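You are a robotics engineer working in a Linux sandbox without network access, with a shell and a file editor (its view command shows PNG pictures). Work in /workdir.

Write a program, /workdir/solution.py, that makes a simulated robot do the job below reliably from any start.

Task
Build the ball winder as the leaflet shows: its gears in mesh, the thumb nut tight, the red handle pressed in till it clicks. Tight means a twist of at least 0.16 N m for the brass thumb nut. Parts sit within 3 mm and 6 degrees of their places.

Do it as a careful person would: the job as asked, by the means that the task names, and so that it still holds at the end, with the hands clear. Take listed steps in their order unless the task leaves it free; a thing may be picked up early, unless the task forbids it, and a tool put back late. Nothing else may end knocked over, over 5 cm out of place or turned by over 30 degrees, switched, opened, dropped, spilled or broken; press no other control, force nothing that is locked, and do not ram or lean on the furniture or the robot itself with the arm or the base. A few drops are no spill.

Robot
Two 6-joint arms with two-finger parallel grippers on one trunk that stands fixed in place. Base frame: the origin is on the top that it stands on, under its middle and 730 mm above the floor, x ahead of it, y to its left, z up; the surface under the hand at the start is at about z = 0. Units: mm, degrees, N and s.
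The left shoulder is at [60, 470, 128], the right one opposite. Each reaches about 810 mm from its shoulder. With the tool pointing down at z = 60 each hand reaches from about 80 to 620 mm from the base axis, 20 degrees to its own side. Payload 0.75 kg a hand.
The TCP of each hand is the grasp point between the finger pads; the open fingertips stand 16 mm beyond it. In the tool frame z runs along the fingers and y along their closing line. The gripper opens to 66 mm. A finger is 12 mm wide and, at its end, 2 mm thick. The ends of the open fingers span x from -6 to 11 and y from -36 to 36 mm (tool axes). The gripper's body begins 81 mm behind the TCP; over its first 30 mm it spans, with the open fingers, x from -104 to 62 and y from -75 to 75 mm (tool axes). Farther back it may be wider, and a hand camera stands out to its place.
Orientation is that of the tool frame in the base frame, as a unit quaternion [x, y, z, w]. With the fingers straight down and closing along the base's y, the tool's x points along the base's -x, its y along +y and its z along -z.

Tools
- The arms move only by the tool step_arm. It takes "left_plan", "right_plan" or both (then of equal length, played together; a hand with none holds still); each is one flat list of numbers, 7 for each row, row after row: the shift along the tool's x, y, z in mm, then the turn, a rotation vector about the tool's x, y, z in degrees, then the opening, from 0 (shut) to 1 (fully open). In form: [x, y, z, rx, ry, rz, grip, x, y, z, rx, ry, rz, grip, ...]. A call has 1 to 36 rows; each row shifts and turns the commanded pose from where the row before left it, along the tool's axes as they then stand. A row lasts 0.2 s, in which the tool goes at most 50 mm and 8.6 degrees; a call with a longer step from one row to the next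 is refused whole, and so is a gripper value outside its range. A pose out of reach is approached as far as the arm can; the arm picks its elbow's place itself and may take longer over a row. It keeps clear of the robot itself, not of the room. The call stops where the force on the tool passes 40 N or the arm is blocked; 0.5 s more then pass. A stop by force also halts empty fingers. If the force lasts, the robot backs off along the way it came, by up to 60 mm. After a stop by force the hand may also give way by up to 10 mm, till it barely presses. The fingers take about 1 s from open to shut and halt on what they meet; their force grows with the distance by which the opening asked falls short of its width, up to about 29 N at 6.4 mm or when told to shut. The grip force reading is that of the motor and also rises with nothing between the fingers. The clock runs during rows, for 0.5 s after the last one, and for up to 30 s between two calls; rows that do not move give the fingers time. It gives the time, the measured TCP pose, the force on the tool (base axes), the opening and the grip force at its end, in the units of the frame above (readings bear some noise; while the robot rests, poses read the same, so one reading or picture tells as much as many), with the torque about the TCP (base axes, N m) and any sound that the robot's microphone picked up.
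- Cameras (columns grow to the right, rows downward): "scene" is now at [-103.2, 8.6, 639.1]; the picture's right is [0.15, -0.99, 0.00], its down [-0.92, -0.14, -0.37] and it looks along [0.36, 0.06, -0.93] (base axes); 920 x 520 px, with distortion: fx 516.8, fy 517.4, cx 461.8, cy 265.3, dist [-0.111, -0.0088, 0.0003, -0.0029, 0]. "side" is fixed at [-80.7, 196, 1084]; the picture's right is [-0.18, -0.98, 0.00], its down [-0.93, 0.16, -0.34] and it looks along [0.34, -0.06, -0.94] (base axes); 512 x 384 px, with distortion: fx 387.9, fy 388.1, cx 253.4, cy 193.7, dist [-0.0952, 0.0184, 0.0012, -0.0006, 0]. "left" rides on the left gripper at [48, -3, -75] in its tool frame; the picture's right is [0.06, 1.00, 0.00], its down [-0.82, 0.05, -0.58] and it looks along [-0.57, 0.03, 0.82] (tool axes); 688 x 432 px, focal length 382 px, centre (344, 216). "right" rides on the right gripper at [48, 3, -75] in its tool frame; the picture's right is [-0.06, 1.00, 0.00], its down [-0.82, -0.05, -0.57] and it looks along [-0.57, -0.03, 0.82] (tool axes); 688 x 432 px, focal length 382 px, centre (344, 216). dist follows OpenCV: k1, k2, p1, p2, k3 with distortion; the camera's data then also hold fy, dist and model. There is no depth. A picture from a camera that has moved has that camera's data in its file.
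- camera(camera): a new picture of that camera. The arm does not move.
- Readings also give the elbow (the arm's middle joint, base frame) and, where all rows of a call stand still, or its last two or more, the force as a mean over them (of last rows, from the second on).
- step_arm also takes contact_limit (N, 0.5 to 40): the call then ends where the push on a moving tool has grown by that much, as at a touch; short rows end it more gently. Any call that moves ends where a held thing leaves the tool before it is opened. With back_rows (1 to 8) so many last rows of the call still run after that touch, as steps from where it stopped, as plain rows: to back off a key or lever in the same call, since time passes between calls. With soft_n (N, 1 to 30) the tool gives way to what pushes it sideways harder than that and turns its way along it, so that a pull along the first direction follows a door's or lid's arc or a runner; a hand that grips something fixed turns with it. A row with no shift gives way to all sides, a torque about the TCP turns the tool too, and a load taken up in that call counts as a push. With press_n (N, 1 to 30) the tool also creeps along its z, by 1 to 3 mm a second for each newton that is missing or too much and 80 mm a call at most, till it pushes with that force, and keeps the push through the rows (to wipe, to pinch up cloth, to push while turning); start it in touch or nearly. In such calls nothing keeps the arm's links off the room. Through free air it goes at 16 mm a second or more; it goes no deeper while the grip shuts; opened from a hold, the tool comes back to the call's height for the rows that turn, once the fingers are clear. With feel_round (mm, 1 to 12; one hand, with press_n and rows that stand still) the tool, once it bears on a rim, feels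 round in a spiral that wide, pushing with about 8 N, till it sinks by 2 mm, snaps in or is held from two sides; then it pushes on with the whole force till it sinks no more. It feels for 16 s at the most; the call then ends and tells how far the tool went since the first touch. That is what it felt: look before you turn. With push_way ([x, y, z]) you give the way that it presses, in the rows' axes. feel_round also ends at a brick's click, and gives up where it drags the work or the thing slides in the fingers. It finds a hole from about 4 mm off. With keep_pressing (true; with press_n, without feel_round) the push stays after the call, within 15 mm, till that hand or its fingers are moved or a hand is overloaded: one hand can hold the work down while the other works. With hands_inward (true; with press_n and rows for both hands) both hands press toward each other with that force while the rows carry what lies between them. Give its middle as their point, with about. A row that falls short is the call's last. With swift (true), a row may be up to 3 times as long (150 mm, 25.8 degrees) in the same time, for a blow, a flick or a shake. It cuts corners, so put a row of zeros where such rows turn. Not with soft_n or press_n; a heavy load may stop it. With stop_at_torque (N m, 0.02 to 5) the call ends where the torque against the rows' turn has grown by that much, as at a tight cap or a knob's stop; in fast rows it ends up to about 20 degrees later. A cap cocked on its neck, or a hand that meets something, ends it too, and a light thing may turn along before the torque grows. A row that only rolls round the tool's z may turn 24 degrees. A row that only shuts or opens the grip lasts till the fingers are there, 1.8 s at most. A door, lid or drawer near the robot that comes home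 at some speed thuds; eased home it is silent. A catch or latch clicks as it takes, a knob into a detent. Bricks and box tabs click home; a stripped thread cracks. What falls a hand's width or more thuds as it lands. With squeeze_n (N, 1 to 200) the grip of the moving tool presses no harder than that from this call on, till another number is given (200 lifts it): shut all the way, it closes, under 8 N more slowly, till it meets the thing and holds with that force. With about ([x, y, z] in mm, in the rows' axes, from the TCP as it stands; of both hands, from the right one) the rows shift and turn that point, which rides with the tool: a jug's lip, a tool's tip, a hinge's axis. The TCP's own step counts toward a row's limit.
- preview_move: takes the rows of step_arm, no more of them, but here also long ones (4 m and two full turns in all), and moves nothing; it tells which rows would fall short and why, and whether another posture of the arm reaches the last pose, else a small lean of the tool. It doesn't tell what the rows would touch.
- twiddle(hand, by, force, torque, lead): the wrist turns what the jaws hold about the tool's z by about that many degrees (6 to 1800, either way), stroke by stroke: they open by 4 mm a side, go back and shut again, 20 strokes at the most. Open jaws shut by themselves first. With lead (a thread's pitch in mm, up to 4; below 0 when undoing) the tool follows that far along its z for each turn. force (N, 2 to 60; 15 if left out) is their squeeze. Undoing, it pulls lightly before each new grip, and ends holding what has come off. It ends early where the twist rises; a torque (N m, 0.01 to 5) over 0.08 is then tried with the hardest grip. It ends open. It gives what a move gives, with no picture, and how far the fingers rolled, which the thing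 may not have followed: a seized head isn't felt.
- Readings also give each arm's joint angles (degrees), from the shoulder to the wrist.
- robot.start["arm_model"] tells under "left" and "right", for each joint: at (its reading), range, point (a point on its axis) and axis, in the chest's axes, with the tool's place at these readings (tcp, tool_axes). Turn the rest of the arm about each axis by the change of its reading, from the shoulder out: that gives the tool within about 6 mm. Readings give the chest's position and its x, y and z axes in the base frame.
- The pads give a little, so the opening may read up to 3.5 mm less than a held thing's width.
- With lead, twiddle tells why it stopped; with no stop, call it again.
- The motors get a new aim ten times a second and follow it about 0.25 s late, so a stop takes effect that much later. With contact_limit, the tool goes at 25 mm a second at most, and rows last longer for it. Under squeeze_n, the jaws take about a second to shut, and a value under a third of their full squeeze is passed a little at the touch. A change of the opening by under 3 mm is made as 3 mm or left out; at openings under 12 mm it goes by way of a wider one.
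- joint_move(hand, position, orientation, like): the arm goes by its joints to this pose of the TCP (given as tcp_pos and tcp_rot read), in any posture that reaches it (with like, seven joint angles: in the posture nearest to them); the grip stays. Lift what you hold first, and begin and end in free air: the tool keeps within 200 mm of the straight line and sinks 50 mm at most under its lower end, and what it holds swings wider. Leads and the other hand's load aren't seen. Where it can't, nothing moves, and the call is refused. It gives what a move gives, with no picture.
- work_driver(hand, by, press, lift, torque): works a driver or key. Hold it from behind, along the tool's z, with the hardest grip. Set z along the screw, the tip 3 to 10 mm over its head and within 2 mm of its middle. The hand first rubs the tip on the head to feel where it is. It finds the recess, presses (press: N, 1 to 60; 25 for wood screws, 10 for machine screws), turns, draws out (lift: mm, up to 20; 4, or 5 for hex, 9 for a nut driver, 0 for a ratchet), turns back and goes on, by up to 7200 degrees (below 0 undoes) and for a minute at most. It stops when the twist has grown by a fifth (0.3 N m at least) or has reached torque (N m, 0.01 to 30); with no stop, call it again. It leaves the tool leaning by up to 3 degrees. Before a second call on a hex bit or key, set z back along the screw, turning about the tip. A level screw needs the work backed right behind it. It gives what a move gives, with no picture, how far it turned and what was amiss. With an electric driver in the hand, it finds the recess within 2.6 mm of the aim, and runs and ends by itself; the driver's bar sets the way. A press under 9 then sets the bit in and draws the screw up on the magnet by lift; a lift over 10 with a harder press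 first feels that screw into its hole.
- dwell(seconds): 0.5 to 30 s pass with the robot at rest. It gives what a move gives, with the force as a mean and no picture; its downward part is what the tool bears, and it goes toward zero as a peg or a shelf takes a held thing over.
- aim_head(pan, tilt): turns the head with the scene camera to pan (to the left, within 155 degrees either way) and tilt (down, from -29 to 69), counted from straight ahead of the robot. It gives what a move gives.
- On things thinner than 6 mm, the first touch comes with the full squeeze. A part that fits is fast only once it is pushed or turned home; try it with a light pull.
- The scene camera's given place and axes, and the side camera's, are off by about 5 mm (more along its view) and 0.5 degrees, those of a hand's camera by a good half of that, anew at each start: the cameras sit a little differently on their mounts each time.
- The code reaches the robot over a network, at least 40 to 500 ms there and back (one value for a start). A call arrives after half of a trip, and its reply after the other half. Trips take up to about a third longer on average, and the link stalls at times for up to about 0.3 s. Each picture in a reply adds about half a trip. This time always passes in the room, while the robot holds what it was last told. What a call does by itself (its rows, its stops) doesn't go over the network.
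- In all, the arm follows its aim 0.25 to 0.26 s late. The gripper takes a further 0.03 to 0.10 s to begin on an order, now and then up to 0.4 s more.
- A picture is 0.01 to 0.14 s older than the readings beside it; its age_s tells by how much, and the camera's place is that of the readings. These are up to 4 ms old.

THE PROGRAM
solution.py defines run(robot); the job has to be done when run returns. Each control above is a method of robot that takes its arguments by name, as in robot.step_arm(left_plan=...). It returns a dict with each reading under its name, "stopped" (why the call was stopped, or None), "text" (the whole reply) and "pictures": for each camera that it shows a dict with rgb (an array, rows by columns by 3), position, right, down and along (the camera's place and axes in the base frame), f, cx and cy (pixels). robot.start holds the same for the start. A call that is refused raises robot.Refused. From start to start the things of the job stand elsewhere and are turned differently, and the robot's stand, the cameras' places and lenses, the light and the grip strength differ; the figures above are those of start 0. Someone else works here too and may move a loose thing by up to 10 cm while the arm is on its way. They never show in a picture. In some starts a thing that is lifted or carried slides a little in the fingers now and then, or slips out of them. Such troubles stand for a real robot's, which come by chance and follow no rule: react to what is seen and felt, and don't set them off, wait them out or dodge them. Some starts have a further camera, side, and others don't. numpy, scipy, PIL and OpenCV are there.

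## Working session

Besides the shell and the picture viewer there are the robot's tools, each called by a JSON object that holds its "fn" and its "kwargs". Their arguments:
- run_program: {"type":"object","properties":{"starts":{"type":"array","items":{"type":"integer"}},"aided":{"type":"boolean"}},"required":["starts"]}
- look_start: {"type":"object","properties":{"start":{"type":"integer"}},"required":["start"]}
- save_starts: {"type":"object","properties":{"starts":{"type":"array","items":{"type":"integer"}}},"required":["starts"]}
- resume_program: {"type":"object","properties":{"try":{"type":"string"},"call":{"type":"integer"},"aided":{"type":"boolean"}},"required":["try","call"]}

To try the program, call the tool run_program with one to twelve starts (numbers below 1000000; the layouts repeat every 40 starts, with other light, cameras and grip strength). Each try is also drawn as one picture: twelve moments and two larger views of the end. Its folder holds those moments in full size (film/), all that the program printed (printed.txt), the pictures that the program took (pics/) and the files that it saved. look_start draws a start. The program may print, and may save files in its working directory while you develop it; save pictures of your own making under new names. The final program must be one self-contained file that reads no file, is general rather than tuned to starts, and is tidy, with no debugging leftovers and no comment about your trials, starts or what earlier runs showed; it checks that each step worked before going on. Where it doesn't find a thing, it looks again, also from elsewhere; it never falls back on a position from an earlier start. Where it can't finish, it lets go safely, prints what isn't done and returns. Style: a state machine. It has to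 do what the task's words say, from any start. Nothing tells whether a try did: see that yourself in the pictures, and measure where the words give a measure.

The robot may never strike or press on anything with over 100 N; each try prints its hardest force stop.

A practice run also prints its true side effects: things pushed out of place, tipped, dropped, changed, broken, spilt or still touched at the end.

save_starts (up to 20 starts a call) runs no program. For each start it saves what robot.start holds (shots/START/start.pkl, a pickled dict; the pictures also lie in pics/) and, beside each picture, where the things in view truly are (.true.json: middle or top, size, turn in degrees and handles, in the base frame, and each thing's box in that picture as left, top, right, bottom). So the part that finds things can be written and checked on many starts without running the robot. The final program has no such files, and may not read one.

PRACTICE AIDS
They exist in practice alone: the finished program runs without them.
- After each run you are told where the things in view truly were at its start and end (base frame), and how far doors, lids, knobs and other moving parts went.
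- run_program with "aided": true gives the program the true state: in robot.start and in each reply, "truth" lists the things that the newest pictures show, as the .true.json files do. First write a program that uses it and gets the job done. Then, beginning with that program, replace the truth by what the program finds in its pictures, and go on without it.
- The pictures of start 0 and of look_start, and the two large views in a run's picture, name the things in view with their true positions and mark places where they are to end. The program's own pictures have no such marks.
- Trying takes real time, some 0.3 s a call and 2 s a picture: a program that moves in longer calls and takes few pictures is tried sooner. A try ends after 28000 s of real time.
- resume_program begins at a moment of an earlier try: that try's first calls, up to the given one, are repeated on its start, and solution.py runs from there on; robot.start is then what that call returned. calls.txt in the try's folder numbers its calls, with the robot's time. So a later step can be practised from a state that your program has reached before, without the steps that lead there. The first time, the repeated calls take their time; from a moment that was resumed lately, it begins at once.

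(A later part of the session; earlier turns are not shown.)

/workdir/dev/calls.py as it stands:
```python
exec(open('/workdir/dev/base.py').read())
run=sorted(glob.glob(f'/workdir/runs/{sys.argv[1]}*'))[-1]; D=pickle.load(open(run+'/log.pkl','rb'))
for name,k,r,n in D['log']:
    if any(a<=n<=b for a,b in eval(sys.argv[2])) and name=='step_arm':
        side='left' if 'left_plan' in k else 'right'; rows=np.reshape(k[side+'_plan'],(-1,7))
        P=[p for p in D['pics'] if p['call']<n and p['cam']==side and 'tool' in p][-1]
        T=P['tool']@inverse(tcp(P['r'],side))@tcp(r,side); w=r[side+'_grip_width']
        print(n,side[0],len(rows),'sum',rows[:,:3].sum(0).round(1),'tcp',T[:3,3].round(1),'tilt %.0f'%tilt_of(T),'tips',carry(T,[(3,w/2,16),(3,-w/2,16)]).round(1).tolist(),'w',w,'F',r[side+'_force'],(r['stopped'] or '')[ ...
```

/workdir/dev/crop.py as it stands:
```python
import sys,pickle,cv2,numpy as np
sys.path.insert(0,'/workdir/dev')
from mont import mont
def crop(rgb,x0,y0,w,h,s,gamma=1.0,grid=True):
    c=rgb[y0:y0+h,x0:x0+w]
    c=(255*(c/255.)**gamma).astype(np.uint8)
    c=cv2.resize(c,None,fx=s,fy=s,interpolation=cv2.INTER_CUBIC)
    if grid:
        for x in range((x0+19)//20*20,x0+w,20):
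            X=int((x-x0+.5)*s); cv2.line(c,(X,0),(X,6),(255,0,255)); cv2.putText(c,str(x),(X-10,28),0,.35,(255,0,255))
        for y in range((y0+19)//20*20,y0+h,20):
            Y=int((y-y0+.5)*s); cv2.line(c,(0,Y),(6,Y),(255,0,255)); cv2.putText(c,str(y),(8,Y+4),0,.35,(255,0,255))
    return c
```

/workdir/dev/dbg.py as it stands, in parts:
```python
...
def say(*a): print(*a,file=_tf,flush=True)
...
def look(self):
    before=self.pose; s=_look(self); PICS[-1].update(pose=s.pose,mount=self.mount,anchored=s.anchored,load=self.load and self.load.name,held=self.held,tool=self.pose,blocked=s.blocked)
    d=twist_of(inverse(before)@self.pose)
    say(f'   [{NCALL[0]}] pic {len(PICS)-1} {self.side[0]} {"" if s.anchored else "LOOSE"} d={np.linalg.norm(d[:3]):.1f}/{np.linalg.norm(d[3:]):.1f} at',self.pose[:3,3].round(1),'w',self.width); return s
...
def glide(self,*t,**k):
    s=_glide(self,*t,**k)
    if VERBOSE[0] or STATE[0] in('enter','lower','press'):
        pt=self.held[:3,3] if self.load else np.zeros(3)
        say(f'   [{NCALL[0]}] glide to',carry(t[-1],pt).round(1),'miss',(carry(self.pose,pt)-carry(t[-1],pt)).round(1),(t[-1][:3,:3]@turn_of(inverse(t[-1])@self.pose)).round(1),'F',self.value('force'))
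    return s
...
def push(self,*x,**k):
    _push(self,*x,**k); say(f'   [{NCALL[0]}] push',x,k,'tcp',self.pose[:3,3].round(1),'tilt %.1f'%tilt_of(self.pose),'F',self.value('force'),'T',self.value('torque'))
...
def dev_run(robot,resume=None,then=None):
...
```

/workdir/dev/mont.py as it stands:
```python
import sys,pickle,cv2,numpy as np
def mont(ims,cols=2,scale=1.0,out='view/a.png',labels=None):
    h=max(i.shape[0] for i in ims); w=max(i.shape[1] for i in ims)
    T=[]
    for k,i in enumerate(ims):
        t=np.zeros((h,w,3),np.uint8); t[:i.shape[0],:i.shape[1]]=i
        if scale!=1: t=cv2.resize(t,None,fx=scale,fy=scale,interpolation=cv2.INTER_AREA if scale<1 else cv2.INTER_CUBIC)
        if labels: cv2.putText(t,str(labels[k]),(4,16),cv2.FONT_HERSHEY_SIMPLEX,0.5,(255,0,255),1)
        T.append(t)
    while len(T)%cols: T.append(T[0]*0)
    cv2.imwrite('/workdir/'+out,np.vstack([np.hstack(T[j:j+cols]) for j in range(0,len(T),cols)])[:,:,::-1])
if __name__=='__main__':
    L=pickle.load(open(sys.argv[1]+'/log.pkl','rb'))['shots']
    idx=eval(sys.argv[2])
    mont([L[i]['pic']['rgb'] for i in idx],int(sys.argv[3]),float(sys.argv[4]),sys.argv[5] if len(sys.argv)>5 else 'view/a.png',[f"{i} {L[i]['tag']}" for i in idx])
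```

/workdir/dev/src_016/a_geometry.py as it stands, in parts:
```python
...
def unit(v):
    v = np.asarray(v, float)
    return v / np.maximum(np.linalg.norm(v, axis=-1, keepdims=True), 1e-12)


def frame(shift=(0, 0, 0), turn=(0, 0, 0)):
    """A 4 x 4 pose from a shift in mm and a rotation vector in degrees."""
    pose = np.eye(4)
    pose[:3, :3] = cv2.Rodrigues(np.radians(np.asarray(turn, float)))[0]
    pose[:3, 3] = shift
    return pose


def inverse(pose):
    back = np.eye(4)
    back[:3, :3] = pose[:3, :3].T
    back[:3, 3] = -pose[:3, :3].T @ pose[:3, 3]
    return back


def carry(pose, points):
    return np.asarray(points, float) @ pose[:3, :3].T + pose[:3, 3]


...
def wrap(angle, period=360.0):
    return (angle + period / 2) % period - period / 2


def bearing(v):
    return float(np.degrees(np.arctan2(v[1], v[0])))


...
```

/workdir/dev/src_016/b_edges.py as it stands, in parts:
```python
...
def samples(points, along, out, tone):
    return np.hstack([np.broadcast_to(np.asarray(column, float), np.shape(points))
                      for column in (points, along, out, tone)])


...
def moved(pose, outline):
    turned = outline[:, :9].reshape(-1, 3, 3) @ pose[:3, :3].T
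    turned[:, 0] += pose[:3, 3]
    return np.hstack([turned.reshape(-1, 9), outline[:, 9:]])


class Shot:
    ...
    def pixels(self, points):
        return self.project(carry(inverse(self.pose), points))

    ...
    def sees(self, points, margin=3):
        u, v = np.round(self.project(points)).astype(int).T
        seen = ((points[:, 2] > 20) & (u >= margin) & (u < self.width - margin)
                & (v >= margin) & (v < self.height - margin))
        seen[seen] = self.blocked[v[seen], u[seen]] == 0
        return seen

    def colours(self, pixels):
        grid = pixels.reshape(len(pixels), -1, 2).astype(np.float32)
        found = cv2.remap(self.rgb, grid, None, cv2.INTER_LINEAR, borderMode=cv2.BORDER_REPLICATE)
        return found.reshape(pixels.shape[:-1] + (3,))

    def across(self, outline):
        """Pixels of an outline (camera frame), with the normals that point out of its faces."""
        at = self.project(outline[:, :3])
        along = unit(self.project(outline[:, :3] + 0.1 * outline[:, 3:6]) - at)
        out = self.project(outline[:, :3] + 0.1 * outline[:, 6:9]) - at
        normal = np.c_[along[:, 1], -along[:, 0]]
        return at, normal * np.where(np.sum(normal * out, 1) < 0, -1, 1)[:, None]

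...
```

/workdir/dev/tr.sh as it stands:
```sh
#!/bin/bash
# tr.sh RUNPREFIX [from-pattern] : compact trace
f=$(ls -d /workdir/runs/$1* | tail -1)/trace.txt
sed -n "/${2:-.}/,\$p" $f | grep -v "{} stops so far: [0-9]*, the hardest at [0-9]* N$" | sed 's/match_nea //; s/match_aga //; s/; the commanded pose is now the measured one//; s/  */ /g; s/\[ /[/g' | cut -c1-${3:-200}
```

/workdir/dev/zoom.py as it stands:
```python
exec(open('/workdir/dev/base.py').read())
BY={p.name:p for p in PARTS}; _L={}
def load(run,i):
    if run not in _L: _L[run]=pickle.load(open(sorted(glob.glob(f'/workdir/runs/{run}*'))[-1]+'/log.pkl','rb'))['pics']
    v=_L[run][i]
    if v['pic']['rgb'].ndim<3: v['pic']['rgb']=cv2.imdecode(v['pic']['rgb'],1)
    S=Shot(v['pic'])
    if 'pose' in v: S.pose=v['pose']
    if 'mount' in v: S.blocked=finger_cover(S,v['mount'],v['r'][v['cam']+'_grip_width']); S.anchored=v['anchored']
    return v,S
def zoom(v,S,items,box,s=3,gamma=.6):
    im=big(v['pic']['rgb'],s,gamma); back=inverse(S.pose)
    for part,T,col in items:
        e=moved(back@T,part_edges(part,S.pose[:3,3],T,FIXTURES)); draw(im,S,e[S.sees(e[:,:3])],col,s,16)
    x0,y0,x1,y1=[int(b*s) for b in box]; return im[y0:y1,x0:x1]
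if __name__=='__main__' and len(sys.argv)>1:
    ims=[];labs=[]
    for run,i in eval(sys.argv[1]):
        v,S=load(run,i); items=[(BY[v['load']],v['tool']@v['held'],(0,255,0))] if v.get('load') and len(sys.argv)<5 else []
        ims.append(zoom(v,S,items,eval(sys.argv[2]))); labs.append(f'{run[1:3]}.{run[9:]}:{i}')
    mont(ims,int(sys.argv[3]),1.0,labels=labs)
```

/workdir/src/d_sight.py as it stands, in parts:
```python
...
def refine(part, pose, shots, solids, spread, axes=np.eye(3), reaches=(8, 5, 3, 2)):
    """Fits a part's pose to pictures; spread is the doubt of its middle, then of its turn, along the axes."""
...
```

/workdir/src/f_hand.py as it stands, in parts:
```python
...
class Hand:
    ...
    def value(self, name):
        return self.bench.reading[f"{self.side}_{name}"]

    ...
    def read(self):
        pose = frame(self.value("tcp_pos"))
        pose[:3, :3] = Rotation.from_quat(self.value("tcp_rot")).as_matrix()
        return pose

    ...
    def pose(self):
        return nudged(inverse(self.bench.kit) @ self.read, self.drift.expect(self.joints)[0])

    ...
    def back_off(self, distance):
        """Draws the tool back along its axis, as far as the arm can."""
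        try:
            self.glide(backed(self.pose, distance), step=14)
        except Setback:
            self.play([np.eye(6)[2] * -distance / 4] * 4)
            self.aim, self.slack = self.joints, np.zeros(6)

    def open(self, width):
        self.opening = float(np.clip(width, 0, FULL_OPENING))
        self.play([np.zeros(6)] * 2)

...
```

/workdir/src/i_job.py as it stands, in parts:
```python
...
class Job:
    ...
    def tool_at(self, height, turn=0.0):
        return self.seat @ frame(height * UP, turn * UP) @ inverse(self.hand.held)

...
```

View /workdir/view/a.png

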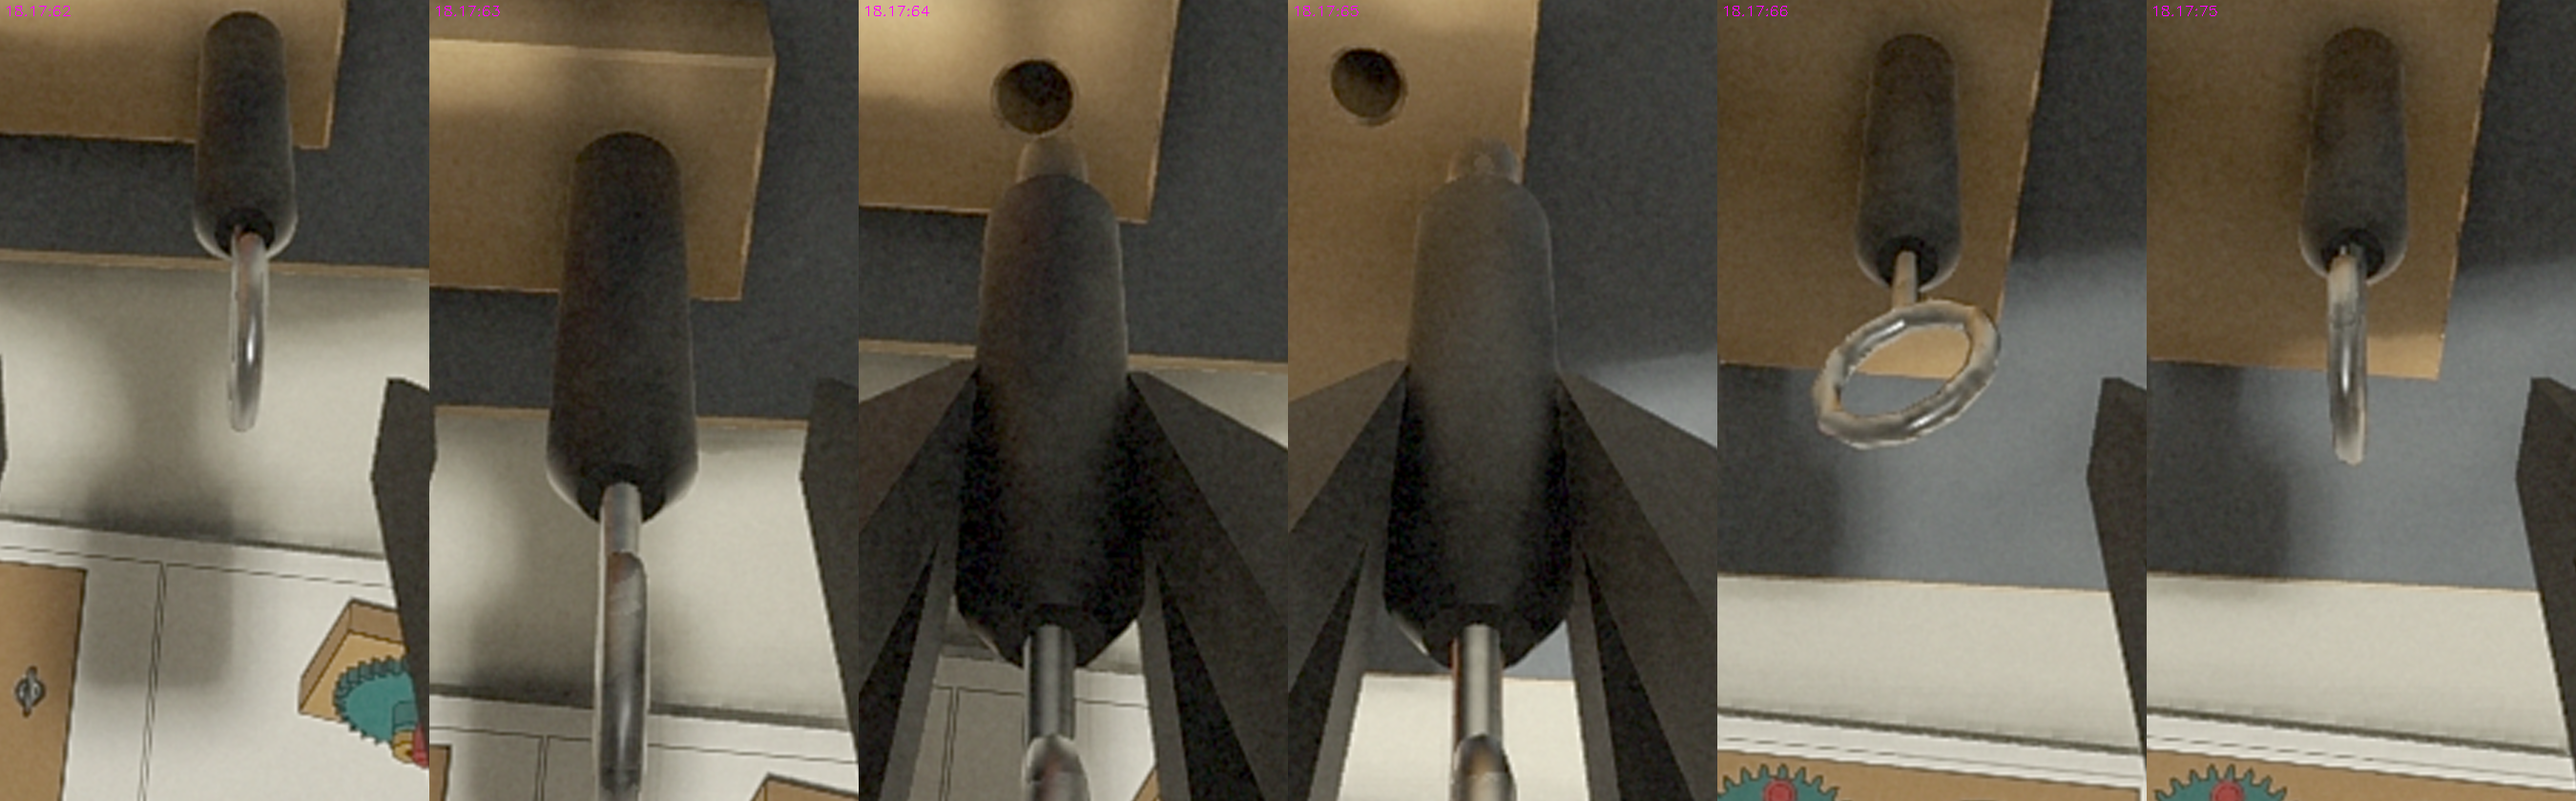

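```bash
cd /workdir && cat > solution.py <<'EOF'
exec(open('/workdir/dev/base.py').read()); exec(open('/workdir/dev/dbg.py').read())
def then(job):
    hand=job.hand
    def pic(tag):
        hand.look(); say(tag,'F',hand.value('force'),'T',hand.value('torque'))
    pic('entered')
    hand.glide(job.tool_at(0), step=4); pic('glided')
    hand.push(10, 8, push_way=(-hand.pose[2, :3]).tolist()); pic('pushed')
    hand.push(1, 6); pic('eased')
    job.bench.poses[GUIDE], hand.load = hand.pose @ hand.held, None
    hand.open(hand.width + CLEAR_OPENING); pic('opened')
    for k in range(3):
        hand.back_off(25); pic('backed')
def run(robot): dev_run(robot,('018_start17',287,'press'),then)
EOF
```

```text
(no output)
```

{"fn": "resume_program", "kwargs": {"try": "018_start17", "call": 287}}

```text
start 17: the program ran to its end; ended at 542 s after 15 calls; force stops 1, the hardest at 40 N; side effects: none; picture: runs/020_start17/film.png
truly, at the start (base frame, mm): small gear middle [283.0, 94.0, 20.0], turned 158.0 degrees; yarn spindle middle [93.0, 290.0, 67.0], turned 116.0 degrees; crank wheel middle [196.0, -218.0, 24.0], turned -149.0 degrees; yarn guide middle [250.0, 270.0, 63.0], turned -90.0 degrees; brass thumb nut middle [265.0, -100.0, 16.0], turned -99.0 degrees; crank handle middle [219.0, 222.0, 17.0], turned -92.0 degrees; red jumper middle [466.0, -107.0, 24.0], its own corners (two of the hem, then the upper outer ends) [[479.0, -11.0, 5.0], [554.0, -193.0, 3.0], [491.0, -150.0, 8.0], [411.0, -112.0, 3.0]], the middle of its top edge [532.0, -83.0, 1.0], 20% lying open; winder project board middle [190.0, 20.0, 14.0], turned -90.0 degrees; ball winder base middle [145.0, 25.0, 49.0], turned -90.0 degrees; ball winder leaflet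 middle [488.0, 249.0, 133.0], turned -96.0 degrees
truly, at the end (base frame, mm): small gear middle [144.0, 27.0, 50.0], turned 174.0 degrees; yarn spindle middle [145.0, 69.0, 96.0], turned 133.0 degrees; crank wheel middle [144.0, -50.0, 54.0], turned -158.0 degrees; yarn guide middle [145.0, 144.0, 73.0], turned -90.0 degrees; brass thumb nut middle [144.0, -51.0, 77.0], turned -115.0 degrees; crank handle middle [110.0, -64.0, 76.0], turned 13.0 degrees; ball winder base middle [144.0, 24.0, 49.0], turned -90.0 degrees; winder project board middle [190.0, 20.0, 14.0], turned -90.0 degrees; ball winder leaflet middle [488.0, 249.0, 133.0], turned -96.0 degrees; red jumper middle [466.0, -107.0, 24.0], its own corners (two of the hem, then the upper outer ends) [[479.0, -11.0, 5.0], [554.0, -193.0, 3.0], [491.0, -150.0, 8.0], [411.0, -112.0, 3.0]], the middle of its top edge [532.0, -83.0, 1.0], 20% lying open
```

```bash
cd /workdir && python3 dev/calls.py 018_start17 "[(286,293)]"; dev/tr.sh 020_start17 . 150; cat runs/018_start17/calls.txt | sed -n 286,294p | cut -c1-200; ls runs/018_start17/film
```

```text
286 l 4 sum [-1.1  4.8  6.8] tcp [  2.3 120.1  97.9] tilt 12 tips [[2.6, 126.2, 81.7], [2.7, 113.8, 81.7]] w 12.4 F [-1.9, -1.1, 4.9] 
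287 l 3 sum [ 0.1 -0.1  2.9] tcp [  2.3 120.7  95. ] tilt 12 tips [[2.7, 126.9, 78.7], [2.8, 114.5, 78.8]] w 12.4 F [-1.5, -1.2, 5.2] 
288 l 4 sum [ 1.1 -0.9 11.2] tcp [  3.7 119.6  84.4] tilt 12 tips [[4.1, 125.8, 68.1], [4.1, 113.4, 68.1]] w 12.4 F [-0.9, -1.9, 5.8] 
289 l 8 sum [0. 0. 0.] tcp [  4.5 119.   83.1] tilt 12 tips [[5.0, 125.2, 66.8], [5.1, 112.8, 66.8]] w 12.4 F [-1.2, 1.5, 18.7] 
290 l 6 sum [0. 0. 0.] tcp [  4.4 120.   83.1] tilt 12 tips [[4.8, 126.3, 66.9], [4.9, 113.9, 66.8]] w 12.4 F [-0.5, 5.6, 1.6] 
291 l 2 sum [0. 0. 0.] tcp [  4.6 120.3  82.1] tilt 12 tips [[4.9, 136.6, 66.0], [5.3, 104.2, 65.8]] w 32.4 F [-0.9, 3.7, 1.6] 
292 l 7 sum [  3.6  -1.8 -88. ] tcp [-16.5 121.7 155.6] tilt 12 tips [[-16.2, 138.0, 139.5], [-16.1, 105.6, 139.2]] w 32.4 F [0.5, 0.3, -6.7] 
 [288] pic 0 l LOOSE d=0.0/0.0 at [1.2 120.7 94.5] w 12.4
entered F [-0.2, -2.0, 5.8] T [0.21, 0.18, 0.04]
 [290] pic 1 l LOOSE d=0.0/0.0 at [1.6 119.7 83.2] w 12.4
glided F [-1.9, -1.1, 5.9] T [0.26, 0.11, 0.04]
 [291] push (10, 8) {'push_way': [0.20850708155294456, -0.0009453716261423493, 0.9780204002037802]} tcp [2.3 119.5 82.5] tilt 12.3 F [-3.5, 2.1, 18.4]
 [292] pic 2 l LOOSE d=0.0/0.0 at [2.3 119.5 82.5] w 12.4
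pushed F [-3.5, 2.1, 18.4] T [0.44, 0.12, 0.01]
 [293] push (1, 6) {} tcp [2.4 120.7 82.3] tilt 12.3 F [-1.0, 4.5, 0.4] T [-0.4, -0.11, -0.08]
 [294] pic 3 l LOOSE d=0.0/0.0 at [2.4 120.7 82.3] w 12.4
eased F [-1.0, 4.5, 0.4] T [-0.4, -0.11, -0.08]
 [296] pic 4 l d=0.1/0.1 at [2.1 122. 81.5] w 32.4
opened F [-1.3, 7.0, 0.7] T [-0.54, 0.0, -0.07]
 [298] pic 5 l d=0.1/0.0 at [-2.6 120.8 107.6] w 32.4
backed F [1.4, -0.3, -7.4] T [-0.26, -0.09, -0.02]
 [300] pic 6 l d=0.2/0.0 at [-8.4 120.4 131.1] w 32.4
backed F [2.0, -0.7, -7.3] T [-0.27, -0.13, -0.03]
 [302] pic 7 l d=0.1/0.1 at [-12.4 119.1 156.6] w 32.4
backed F [1.3, -0.3, -7.9] T [-0.25, -0.13, -0.08]
286 526.1 s step_arm
287 527.5 s step_arm
288 529.1 s step_arm
289 531.4 s step_arm
290 533.4 s step_arm
291 534.7 s step_arm
292 536.9 s step_arm
293 537.1 s camera
294 538.9 s step_arm
00_0s.png
01_24s.png
02_60s.png
03_93s.png
04_130s.png
05_184s.png
06_277s.png
07_383s.png
08_496s.png
09_546s.png
10_617s.png
11_700s.png
```

```bash
cd /workdir && cat > dev/t_loop.py <<'EOF'
import sys; sys.argv=sys.argv[:1]
exec(open('/workdir/dev/zoom.py').read())
cases=[]
for d in sorted(glob.glob('/workdir/runs/01[678]_*')):
    run=os.path.basename(d); load(run,0)
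    for i,v in enumerate(_L[run]):
        g=[(T,q) for n,T,q in v['fits'] if n=='yarn guide']
        if len(g)==2 and v['cam']!='scene' and not v.get('load') and g[1][0][2,2]>0.95 and abs(g[0][0][0,3]-g[1][0][0,3])<3: cases.append((run,i,g[0][0]))
class Loop:
    middle=92.9*UP
    def outline(self,eye):
        e=GUIDE.outline(eye); return e[e[:,2]>75]
ims=[]
for run,i,pose in cases:
    v,S=load(run,i)
    square = pose @ frame(turn=-wrap(bearing(pose[:3, 0]), 180) * UP)
    out=[]
    for a in (-12,-6,0,6,12):
        s=refine(Loop(),square@frame(turn=a*UP),[S],[],(1.0,1.0,0.7,0.3,0.3,5),reaches=(5,4,3,2))
        out.append((round(wrap(bearing(s.pose[:3,0]),180),1),round(s.quality,2)))
    full=max((refine(GUIDE,square@frame(turn=a*UP),[S],FIXTURES,(0.7,)*5+(5,),reaches=(4,3,2)) for a in (-8,0,8)),key=lambda s:s.quality)
    print(run,i,'seat' if pose[0,3]<50 else 'hold',out,round(wrap(bearing(full.pose[:3,0]),180),1))
    u,w=S.pixels(carry(pose,(0,0,88))); ims.append(zoom(v,S,[],(u-30,w-50,u+30,w+50),4))
mont(ims,11,1.0,labels=[f'{r[1:3]}.{r[9:]}:{i}' for r,i,_ in cases])
EOF
python3 dev/t_loop.py | sed 's/np.float64//g'
```

```text
017_start10 93 hold [(-0.6, 0.57), (-0.6, 0.57), (0.2, 0.58), (1.4, 0.49), (5.7, 0.63)] -0.5
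017_start10 97 seat [(-4.1, 0.5), (-5.9, 0.68), (0.3, 0.67), (0.3, 0.65), (7.8, 0.61)] 0.3
017_start10 102 seat [(-11.3, 0.33), (-0.5, 0.57), (3.2, 0.71), (3.3, 0.72), (3.4, 0.71)] 3.4
017_start2 76 hold [(-6.7, 0.65), (-0.6, 0.79), (-0.6, 0.8), (-0.5, 0.8), (0.1, 0.75)] -0.6
017_start2 80 seat [(-4.2, 0.71), (1.0, 0.88), (1.1, 0.88), (1.1, 0.88), (1.2, 0.88)] 1.1
017_start3 85 seat [(-8.6, 0.53), (0.1, 0.73), (0.3, 0.71), (0.4, 0.72), (0.5, 0.73)] 0.4
017_start6 77 hold [(-0.8, 0.7), (-0.6, 0.67), (-0.3, 0.67), (1.9, 0.7), (1.9, 0.69)] -0.9
017_start6 81 seat [(-9.1, 0.63), (-2.2, 0.62), (-2.2, 0.61), (-2.0, 0.62), (10.5, 0.49)] -2.1
017_start6 84 seat [(-8.1, 0.71), (-7.8, 0.69), (-1.1, 0.67), (3.7, 0.67), (9.5, 0.69)] -7.9
017_start6 85 seat [(-9.7, 0.76), (-9.6, 0.77), (3.9, 0.38), (7.8, 0.54), (8.5, 0.56)] -7.4
017_start6 86 seat [(-8.2, 0.37), (1.2, 0.69), (1.7, 0.66), (2.1, 0.6), (8.9, 0.54)] 1.8
018_start15 88 hold [(-9.8, 0.59), (1.1, 0.59), (1.4, 0.64), (1.9, 0.65), (6.8, 0.51)] 3.5
018_start15 92 seat [(-6.8, 0.55), (-0.2, 0.72), (0.0, 0.73), (0.4, 0.78), (0.9, 0.8)] 1.0
018_start17 62 hold [(-7.2, 0.46), (0.1, 0.69), (2.8, 0.7), (2.9, 0.7), (3.0, 0.71)] 3.0
018_start17 66 seat [(-9.5, 0.41), (-4.0, 0.48), (-3.9, 0.49), (6.5, 0.3), (6.7, 0.33)] -3.7
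018_start17 73 seat [(-11.1, 0.25), (-5.9, 0.28), (-0.8, 0.27), (2.3, 0.29), (9.5, 0.26)] -9.5
018_start17 75 seat [(-12.6, 0.33), (-3.8, 0.58), (6.8, 0.8), (6.9, 0.81), (7.0, 0.81)] 7.2
018_start18 71 hold [(-7.8, 0.46), (0.9, 0.9), (1.0, 0.9), (1.0, 0.89), (5.1, 0.65)] 0.9
018_start18 75 seat [(-9.7, 0.5), (-0.3, 0.77), (-0.1, 0.8), (-0.0, 0.82), (0.2, 0.83)] 0.2
018_start32 79 hold [(-0.4, 0.76), (-0.3, 0.76), (3.7, 0.62), (4.0, 0.62), (6.9, 0.53)] -0.7
018_start32 83 seat [(-8.9, 0.49), (0.9, 0.74), (0.9, 0.71), (2.1, 0.81), (1.5, 0.76)] 1.9
018_start7 66 hold [(-8.3, 0.49), (-0.7, 0.69), (-0.6, 0.67), (1.8, 0.57), (6.3, 0.48)] -0.8
018_start7 70 seat [(0.1, 0.72), (1.6, 0.69), (2.3, 0.75), (2.5, 0.75), (2.6, 0.75)] 2.4
```

View /workdir/view/a.png

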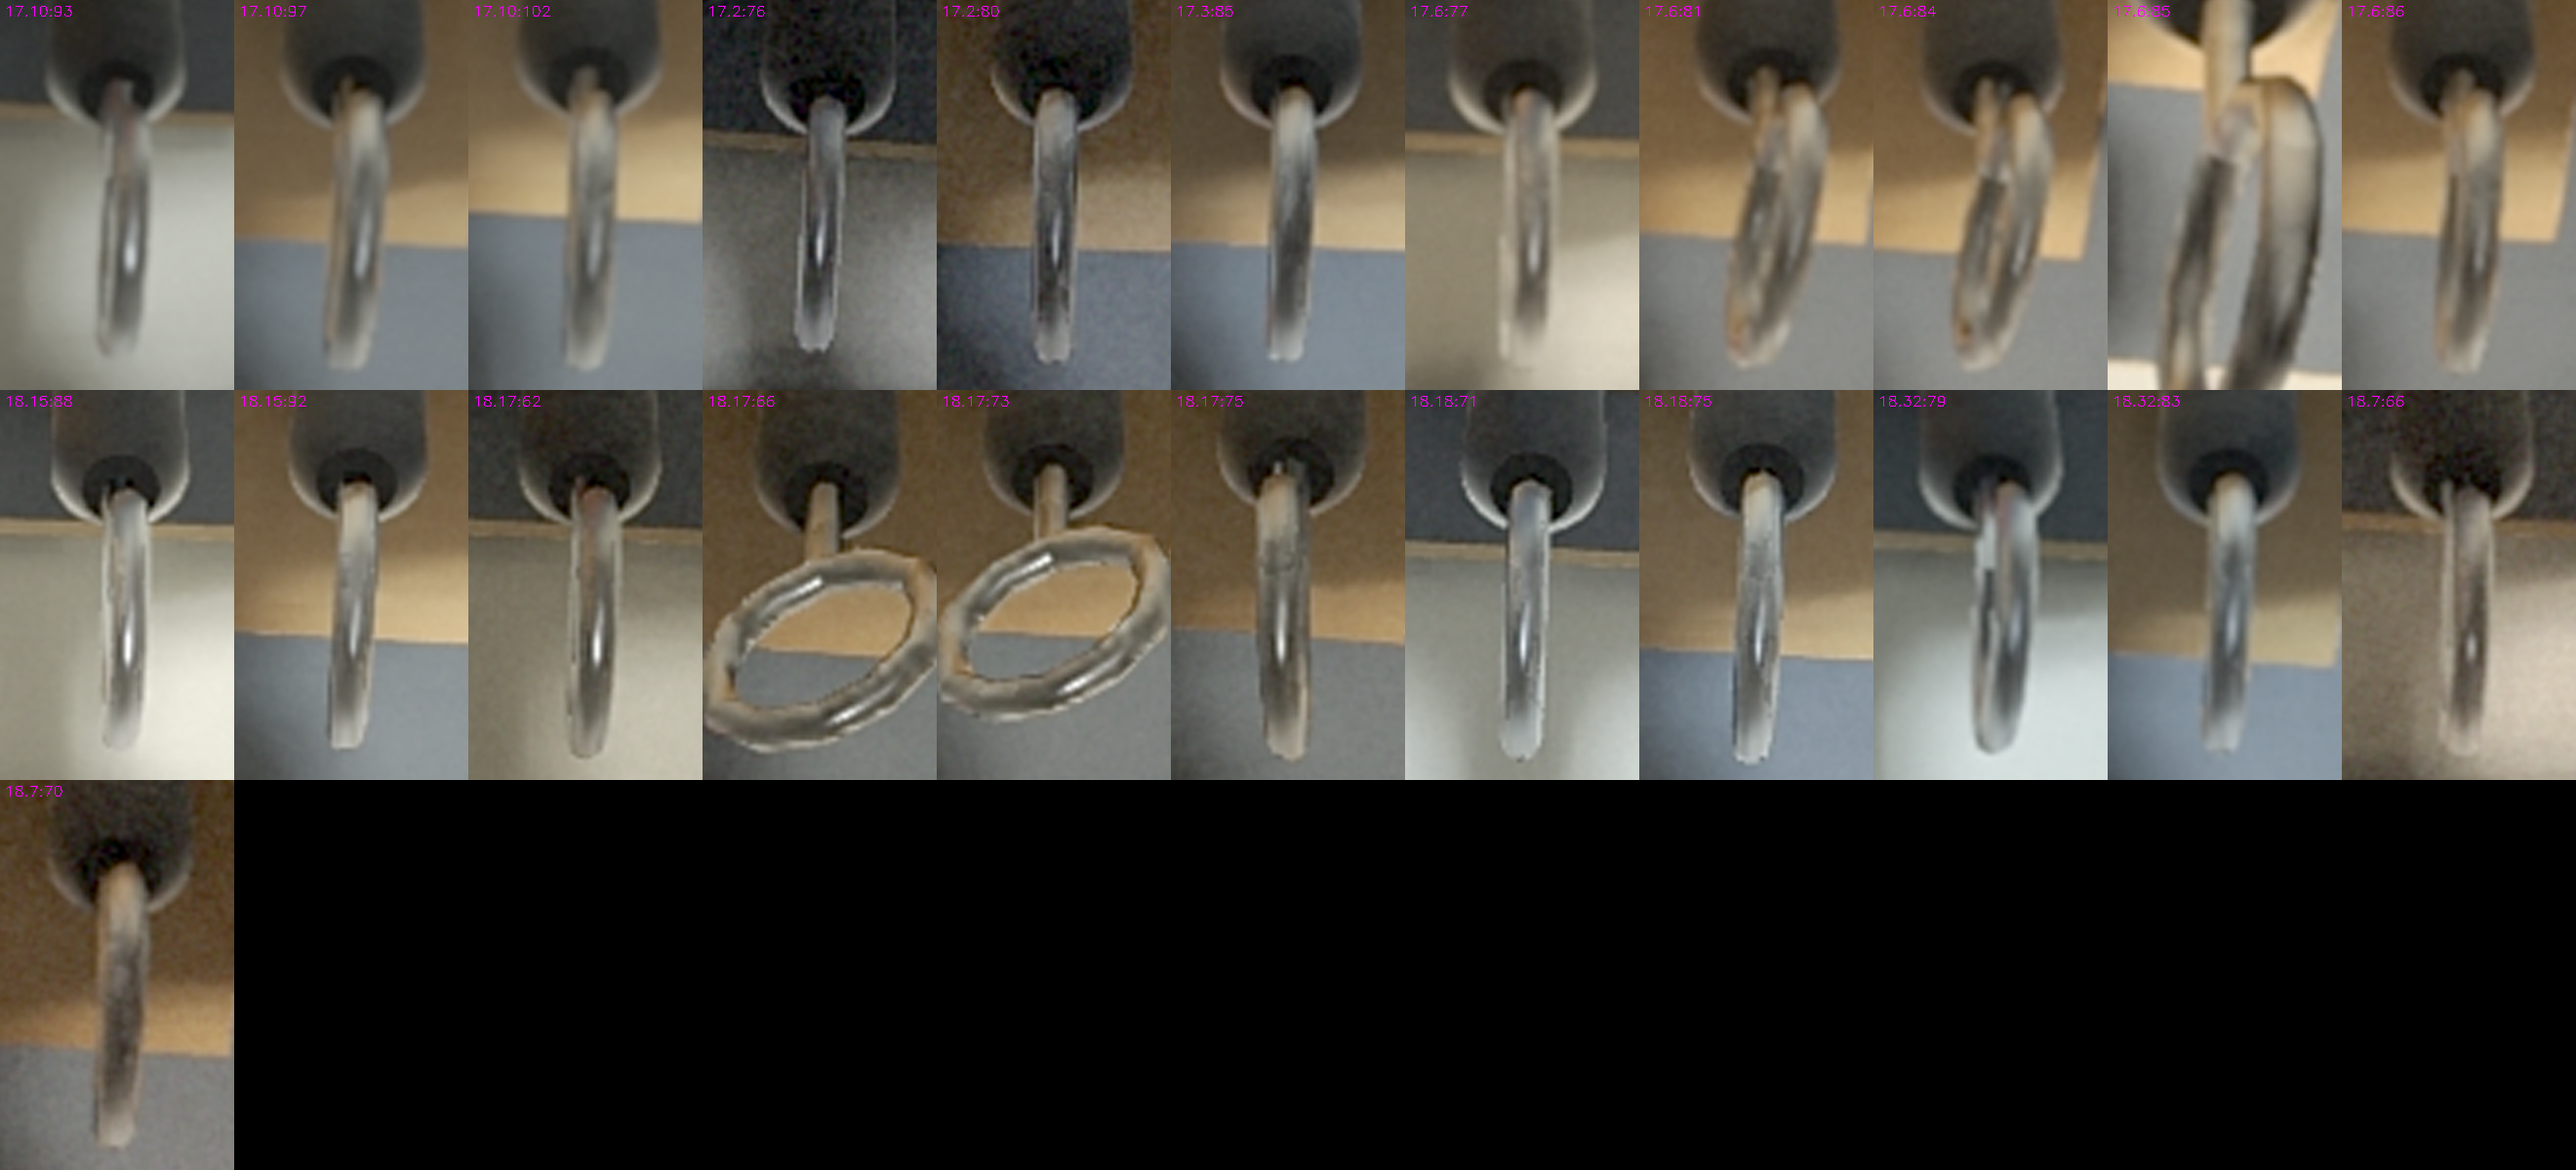

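```bash
cd /workdir && cat >> dev/t_loop.py <<'EOF'
print('----')
def loop_edges(eye):
    G=GUIDE; views=unit(eye-G.loop)
    keep=np.abs(np.sum(G.normals*views,1))<0.13
    e=samples(G.loop,unit(np.cross(G.normals,views)),G.normals,ANY)[keep]
    core=np.unique((G.loop-1.65*G.normals).round(3),axis=0)
    d=core[None]-e[:,None,:3]; v=views[keep][:,None]
    t=np.sum(d*v,2); off=np.linalg.norm(d-t[...,None]*v,axis=2)
    return e[~np.any((off<1.4)&(t>0),1)]
class Loop2:
    middle=92.9*UP
    def outline(self,eye): return loop_edges(eye)
for run,i,pose in cases:
    v,S=load(run,i)
    square = pose @ frame(turn=-wrap(bearing(pose[:3, 0]), 180) * UP)
    out=[]
    for a in range(-16,17,4):
        s=refine(Loop2(),square@frame(turn=a*UP),[S],[],(1.0,1.0,0.7,0.3,0.3,2),reaches=(4,3,2))
        out.append((round(wrap(bearing(s.pose[:3,0]),180)),round(100*s.quality)))
    print(run[1:],i,'seat' if pose[0,3]<50 else 'hold',' '.join('%d:%d'%o for o in out),'=>',max(out,key=lambda o:o[1]))
EOF
python3 dev/t_loop.py | sed -n '/----/,$p'
```

```text
----
17_start10 93 hold -17:31 -12:34 -1:62 -1:62 0:64 4:65 5:45 8:39 17:30 => (4, 65)
17_start10 97 seat -14:32 -7:63 -6:67 -5:64 0:68 0:70 1:66 8:60 16:27 => (0, 70)
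17_start10 102 seat -16:31 -12:32 -4:59 -1:61 3:76 3:72 4:69 10:53 16:18 => (3, 76)
17_start2 76 hold -15:32 -7:72 -1:75 -1:77 0:79 0:76 1:77 6:67 16:42 => (0, 79)
17_start2 80 seat -17:39 -10:40 1:91 1:90 1:87 1:88 1:88 6:57 17:33 => (1, 91)
17_start3 85 seat -18:37 -9:51 -1:79 0:77 0:76 0:73 1:73 7:42 16:28 => (-1, 79)
17_start6 77 hold -16:27 -3:61 -2:77 -1:79 0:74 2:70 2:71 6:38 15:29 => (-1, 79)
17_start6 81 seat -17:43 -13:51 -3:63 -2:67 -2:67 -2:69 7:49 13:46 14:53 => (-2, 69)
17_start6 84 seat -16:46 -9:67 -8:67 -8:69 3:69 4:67 4:64 11:57 13:55 => (-8, 69)
17_start6 85 seat -15:51 -10:76 -7:70 -7:76 2:41 4:43 8:58 10:62 14:41 => (-10, 76)
17_start6 86 seat -16:35 -12:26 -2:52 1:72 1:68 2:54 5:53 9:56 13:53 => (1, 72)
18_start15 88 hold -15:51 -10:51 -6:54 0:68 1:65 4:61 4:68 11:47 12:49 => (0, 68)
18_start15 92 seat -15:40 -10:36 -1:68 0:75 1:79 1:75 2:75 8:48 15:30 => (1, 79)
18_start17 62 hold -15:31 -8:44 -5:50 0:75 1:76 3:73 3:73 5:67 13:47 => (1, 76)
18_start17 66 seat -17:47 -12:53 -8:47 -4:52 -3:49 5:38 7:32 11:36 15:33 => (-12, 53)
18_start17 73 seat -16:20 -12:26 -9:28 -4:26 0:32 3:27 8:23 11:24 16:12 => (0, 32)
18_start17 75 seat -15:34 -12:30 -5:51 0:50 3:65 7:86 7:88 7:90 8:85 => (7, 90)
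18_start18 71 hold -18:22 -14:34 0:86 1:90 1:88 1:79 5:63 7:65 17:36 => (1, 90)
18_start18 75 seat -14:45 -13:41 -1:74 -1:74 0:82 1:84 1:79 9:43 14:21 => (1, 84)
18_start32 79 hold -17:14 -10:43 -1:80 -1:79 0:78 4:66 4:62 9:50 13:48 => (-1, 80)
18_start32 83 seat -16:24 -12:28 -1:76 0:82 1:85 1:76 2:77 9:39 15:29 => (1, 85)
18_start7 66 hold -15:53 -14:53 -1:71 -1:69 -1:67 0:64 3:54 7:52 14:36 => (-1, 71)
18_start7 70 seat -15:34 -10:39 -1:64 0:73 2:78 2:77 3:76 9:53 10:40 => (2, 78)
```

```bash
cd /workdir && cat >> dev/t_loop.py <<'EOF'
print('=====')
def dense(S,pose,sat,k):
    e=moved(inverse(S.pose)@pose,loop_edges(carry(inverse(pose),S.pose[:3,3]))); e=e[S.sees(e[:,:3])]
    at,n=S.across(e)
    g=np.mgrid[-6:6.1:0.5,-6:6.1:1].reshape(2,-1).T
    P=at[:,None]+g[None]
    lv=lambda d: np.log(S.colours(P+d*n[:,None])+10)
    r=lv(-k)-lv(k)
    # chroma weighs more than brightness
    m=r.mean(2,keepdims=True); mag=np.sqrt(np.sum((r-m)**2,2)*CH+3*m[...,0]**2)
    return np.tanh(mag/sat).mean(0).max()
for CH,sat,k in ((1,0.15,1),(6,0.2,1),(1,0.08,1)):
  print(CH,sat,k)
  for run,i,pose in cases:
    v,S=load(run,i)
    square = pose @ frame(turn=-wrap(bearing(pose[:3, 0]), 180) * UP)
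    A=np.arange(-90,90,2); sc=np.array([dense(S,square@frame(turn=a*UP),sat,k) for a in A])
    print(f'{run[1:3]}.{run[9:]}:{i} {A[sc.argmax()]} {sc.max():.2f}/{sc[np.abs(A)<=2].max():.2f}',end=' | ')
  print()
EOF
python3 dev/t_loop.py | sed -n '/=====/,$p'
```

```text
=====
1 0.15 1
17.10:93 8 0.96/0.94 | 17.10:97 0 0.92/0.92 | 17.10:102 2 0.91/0.91 | 17.2:76 2 0.97/0.97 | 17.2:80 0 0.98/0.98 | 17.3:85 0 0.96/0.96 | 17.6:77 2 0.91/0.91 | 17.6:81 -12 0.95/0.93 | 17.6:84 -2 0.95/0.95 | 17.6:85 -10 0.97/0.88 | 17.6:86 2 0.96/0.96 | 18.15:88 4 0.92/0.92 | 18.15:92 2 0.97/0.97 | 18.17:62 6 0.94/0.92 | 18.17:66 -66 0.98/0.82 | 18.17:73 -62 0.93/0.73 | 18.17:75 8 0.98/0.95 | 18.18:71 0 0.94/0.94 | 18.18:75 0 0.97/0.97 | 18.32:79 4 0.96/0.96 | 18.32:83 0 0.93/0.93 | 18.7:66 6 0.95/0.93 | 18.7:70 2 0.95/0.95 | 
6 0.2 1
17.10:93 8 0.94/0.92 | 17.10:97 0 0.94/0.94 | 17.10:102 2 0.91/0.91 | 17.2:76 2 0.96/0.96 | 17.2:80 0 0.97/0.97 | 17.3:85 0 0.96/0.96 | 17.6:77 2 0.87/0.87 | 17.6:81 -12 0.95/0.93 | 17.6:84 0 0.95/0.95 | 17.6:85 -10 0.96/0.86 | 17.6:86 2 0.96/0.96 | 18.15:88 4 0.90/0.89 | 18.15:92 0 0.97/0.97 | 18.17:62 6 0.92/0.89 | 18.17:66 -66 0.98/0.81 | 18.17:73 -62 0.94/0.75 | 18.17:75 8 0.97/0.95 | 18.18:71 0 0.92/0.92 | 18.18:75 0 0.97/0.97 | 18.32:79 4 0.95/0.94 | 18.32:83 0 0.94/0.94 | 18.7:66 6 0.92/0.91 | 18.7:70 2 0.95/0.95 | 
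1 0.08 1
17.10:93 8 0.99/0.97 | 17.10:97 -2 0.98/0.98 | 17.10:102 0 0.98/0.98 | 17.2:76 -4 0.99/0.99 | 17.2:80 0 1.00/1.00 | 17.3:85 -2 0.99/0.99 | 17.6:77 2 0.97/0.97 | 17.6:81 -12 0.99/0.98 | 17.6:84 -12 0.99/0.99 | 17.6:85 -10 1.00/0.96 | 17.6:86 2 0.99/0.99 | 18.15:88 4 0.97/0.97 | 18.15:92 2 1.00/1.00 | 18.17:62 6 0.99/0.98 | 18.17:66 -66 1.00/0.90 | 18.17:73 -62 0.99/0.82 | 18.17:75 8 1.00/0.99 | 18.18:71 0 0.98/0.98 | 18.18:75 0 0.99/0.99 | 18.32:79 4 0.99/0.99 | 18.32:83 0 0.99/0.99 | 18.7:66 6 0.98/0.98 | 18.7:70 2 0.99/0.99 | 
```

```bash
cd /workdir && dev/tr.sh 018_start15 "== take \[108" 150 | sed -n 1,22p; dev/tr.sh 018_start22 "== take \[89" 150 | grep -v glide | sed -n 1,28p;  python3 dev/show.py 018_start15 "[33,34,35,37]" 2 0.9
```

```text
== take [108] t=166.5 real=212 crank wheel right
 [110] settle 0x [-0.1 -1. -0.2] F [0.4, 1.7, 5.6]
 [113] pic 32 r d=0.1/0.1 at [-83.5 -243.3 67.9] w 27.0
 crank wheel q0.69 [-78.5 -245.7 37.4] tilt 7.9 yaw -90.0
== route [113] t=172.2 real=218 crank wheel right
== align [113] t=172.2 real=218 crank wheel right
 [115] pic 33 r d=0.6/0.1 at [-1. -73.7 131.2] w 26.6
 crank wheel q0.22 [-2.8 -75.7 99.9] tilt 1.0 yaw -156.5
 SETBACK the crank wheel does not show in the fingers
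== recover [115] t=177.6 real=225 crank wheel right
 [117] pic 34 overview True [-0.2 -0.1 0.1]
 [118] pic 35 r d=0.2/0.1 at [0.1 -73.5 131.2] w 26.6
 crank wheel q0.25 [-2.2 -75.7 100.1] tilt 1.5 yaw -156.6
 SETBACK the crank wheel does not show in the fingers
== recover [118] t=178.9 real=228 crank wheel right
 [120] pic 36 overview True [-0.2 -0.1 0.1]
 [121] pic 37 r d=0.3/0.1 at [0.2 -73.6 131. ] w 26.6
 crank wheel q0.25 [-1.9 -75.5 99.6] tilt 1.2 yaw -156.4
 SETBACK the crank wheel does not show in the fingers
== recover [121] t=180.3 real=231 crank wheel right
 [123] pic 38 overview True [-0.2 -0.1 0.1]
== set_down [123] t=181.7 real=234 crank wheel right
== take [89] t=140.0 real=177 crank wheel right
 [94] settle 3x [1. -0.5 0.5] F [-4.5, -5.9, -2.6]
 [97] pic 32 r LOOSE d=0.0/0.0 at [149.3 -84.9 66.3] w 26.8
 crank wheel q0.83 [148.9 -85.7 35.8] tilt 0.5 yaw 10.6
== route [97] t=148.9 real=185 crank wheel right
== align [97] t=148.9 real=185 crank wheel right
 [99] pic 33 r d=1.0/0.2 at [1.4 -72.6 135.2] w 26.6
 crank wheel q0.27 [1.7 -72.7 103.9] tilt 0.8 yaw -3.6
 SETBACK the crank wheel does not show in the fingers
== recover [99] t=152.8 real=190 crank wheel right
 [101] pic 34 overview True [-0.3 0.1 0. ]
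 [102] pic 35 r d=0.2/0.1 at [1.3 -72.6 134.9] w 26.6
 crank wheel q0.27 [1.5 -72.8 103.4] tilt 0.5 yaw -3.9
 SETBACK the crank wheel does not show in the fingers
== recover [102] t=154.1 real=193 crank wheel right
 [104] pic 36 overview True [-0.3 0. 0. ]
 [105] pic 37 r d=0.2/0.0 at [1.1 -74.1 131.7] w 26.6
 crank wheel q0.37 [-1. -73.1 101.9] tilt 1.7 yaw -2.2
== route [105] t=155.7 real=196 crank wheel right
== align [105] t=155.7 real=196 crank wheel right
 [107] pic 38 r d=0.2/0.0 at [0.9 -76. 133.4] w 26.6
 crank wheel q0.33 [-0.5 -75.5 103.8] tilt 0.6 yaw -3.1
 [109] pic 39 r d=0.2/0.0 at [1.5 -75.4 125.8] w 26.6
 crank wheel q0.33 [0.3 -74.4 96.3] tilt 0.4 yaw -2.9
== enter [109] t=158.8 real=201 crank wheel right
 [153] pic 40 r d=0.1/0.1 at [0.4 -73.4 106. ] w 26.6
 crank wheel q0.23 [0.5 -73.7 75.2] tilt 0.3 yaw -2.9
 SETBACK the crank wheel does not show in the fingers
```

View /workdir/view/a.png

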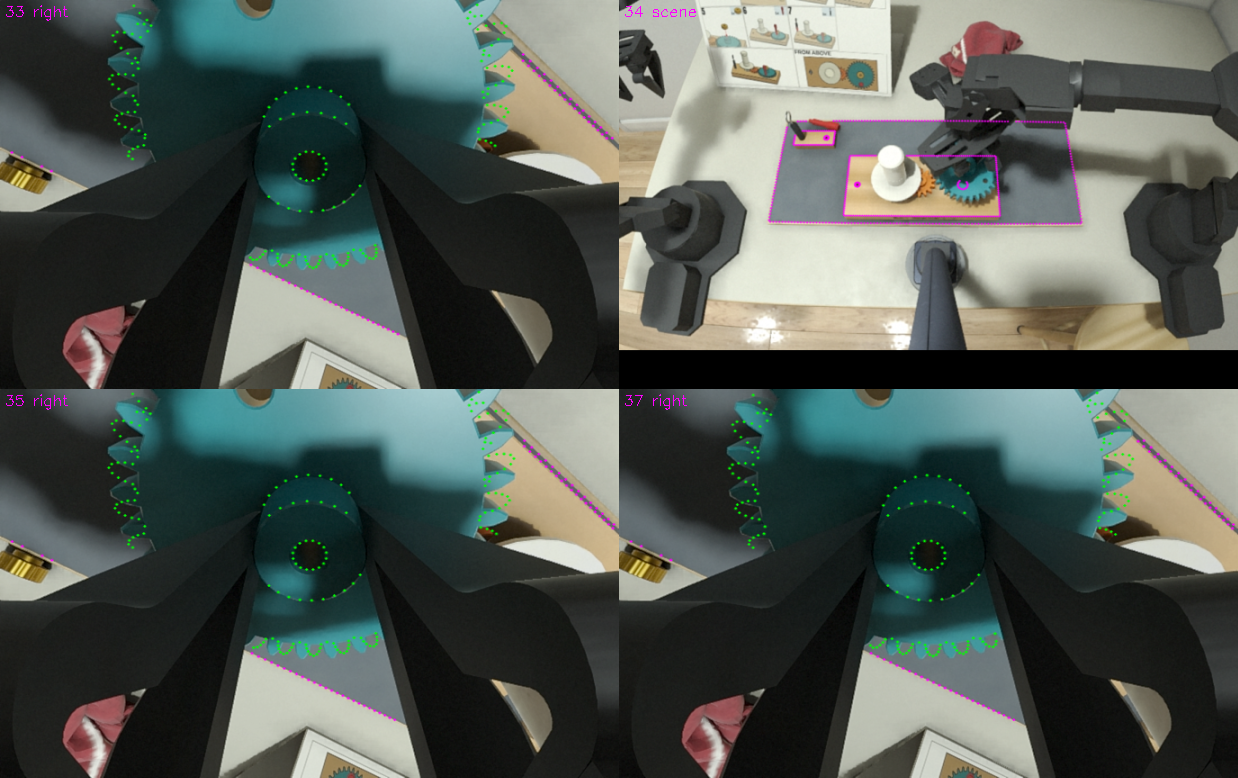

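```bash
cd /workdir && dev/tr.sh 018_start15 "== approach \[165" 150 | sed -n 1,18p; cat > /tmp/a.py <<'EOF'
import sys; sys.argv=sys.argv[:1]
exec(open('/workdir/dev/zoom.py').read())
ims=[]
for run,i in [('018_start15',k) for k in (53,54,55,56)]:
    v,S=load(run,i); T=v['fits'][-1][1]
    ims+= [zoom(v,S,[(NUT,T,(0,255,0))],(260,90,430,260),3)]
for run,i in [('018_start15',k) for k in (53,54,55,56)]:
    v,S=load(run,i); ims+= [zoom(v,S,[],(260,90,430,260),3)]
mont(ims,4,1.0)
EOF
python3 /tmp/a.py
```

```text
== approach [165] t=247.7 real=323 thumb nut right
 [167] pic 50 r d=2.4/0.6 at [154. -215.8 82. ] w 47.1
 thumb nut q0.02 [164.4 -180.7 16.8] tilt 37.7 yaw -2.3
 find_part thumb nut q0.62 [161.6 -190.7 8.4] tilt 47.5 yaw 90.2
== choose [168] t=258.6 real=332 thumb nut right
== approach [168] t=258.6 real=334 thumb nut right
 [170] pic 51 r d=1.3/0.3 at [168.1 -190. 75.8] w 47.1
 thumb nut q0.88 [161.2 -188.3 5.6] tilt 44.2 yaw 88.4
 [171] settle 0x [1.1 0. 1.8] F [-8.5, -8.3, 0.0]
 [172] pic 52 r d=0.5/0.2 at [175.5 -189.2 42.7] w 47.1
 thumb nut q0.81 [161.5 -188.6 7.3] tilt 44.9 yaw 88.1
== take [172] t=268.4 real=344 thumb nut right
 [175] settle 1x [1.1 -0.1 -0.9] F [-5.3, -6.5, 1.8]
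 [178] pic 53 r d=0.1/0.1 at [171.2 -189.8 52.7] w 25.5
 thumb nut q0.49 [159.9 -189.3 35. ] tilt 44.9 yaw 88.0
== route [178] t=275.8 real=351 thumb nut right
== align [178] t=275.8 real=351 thumb nut right
 [181] pic 54 r d=1.1/0.4 at [5.2 -75.6 123. ] w 25.5
```

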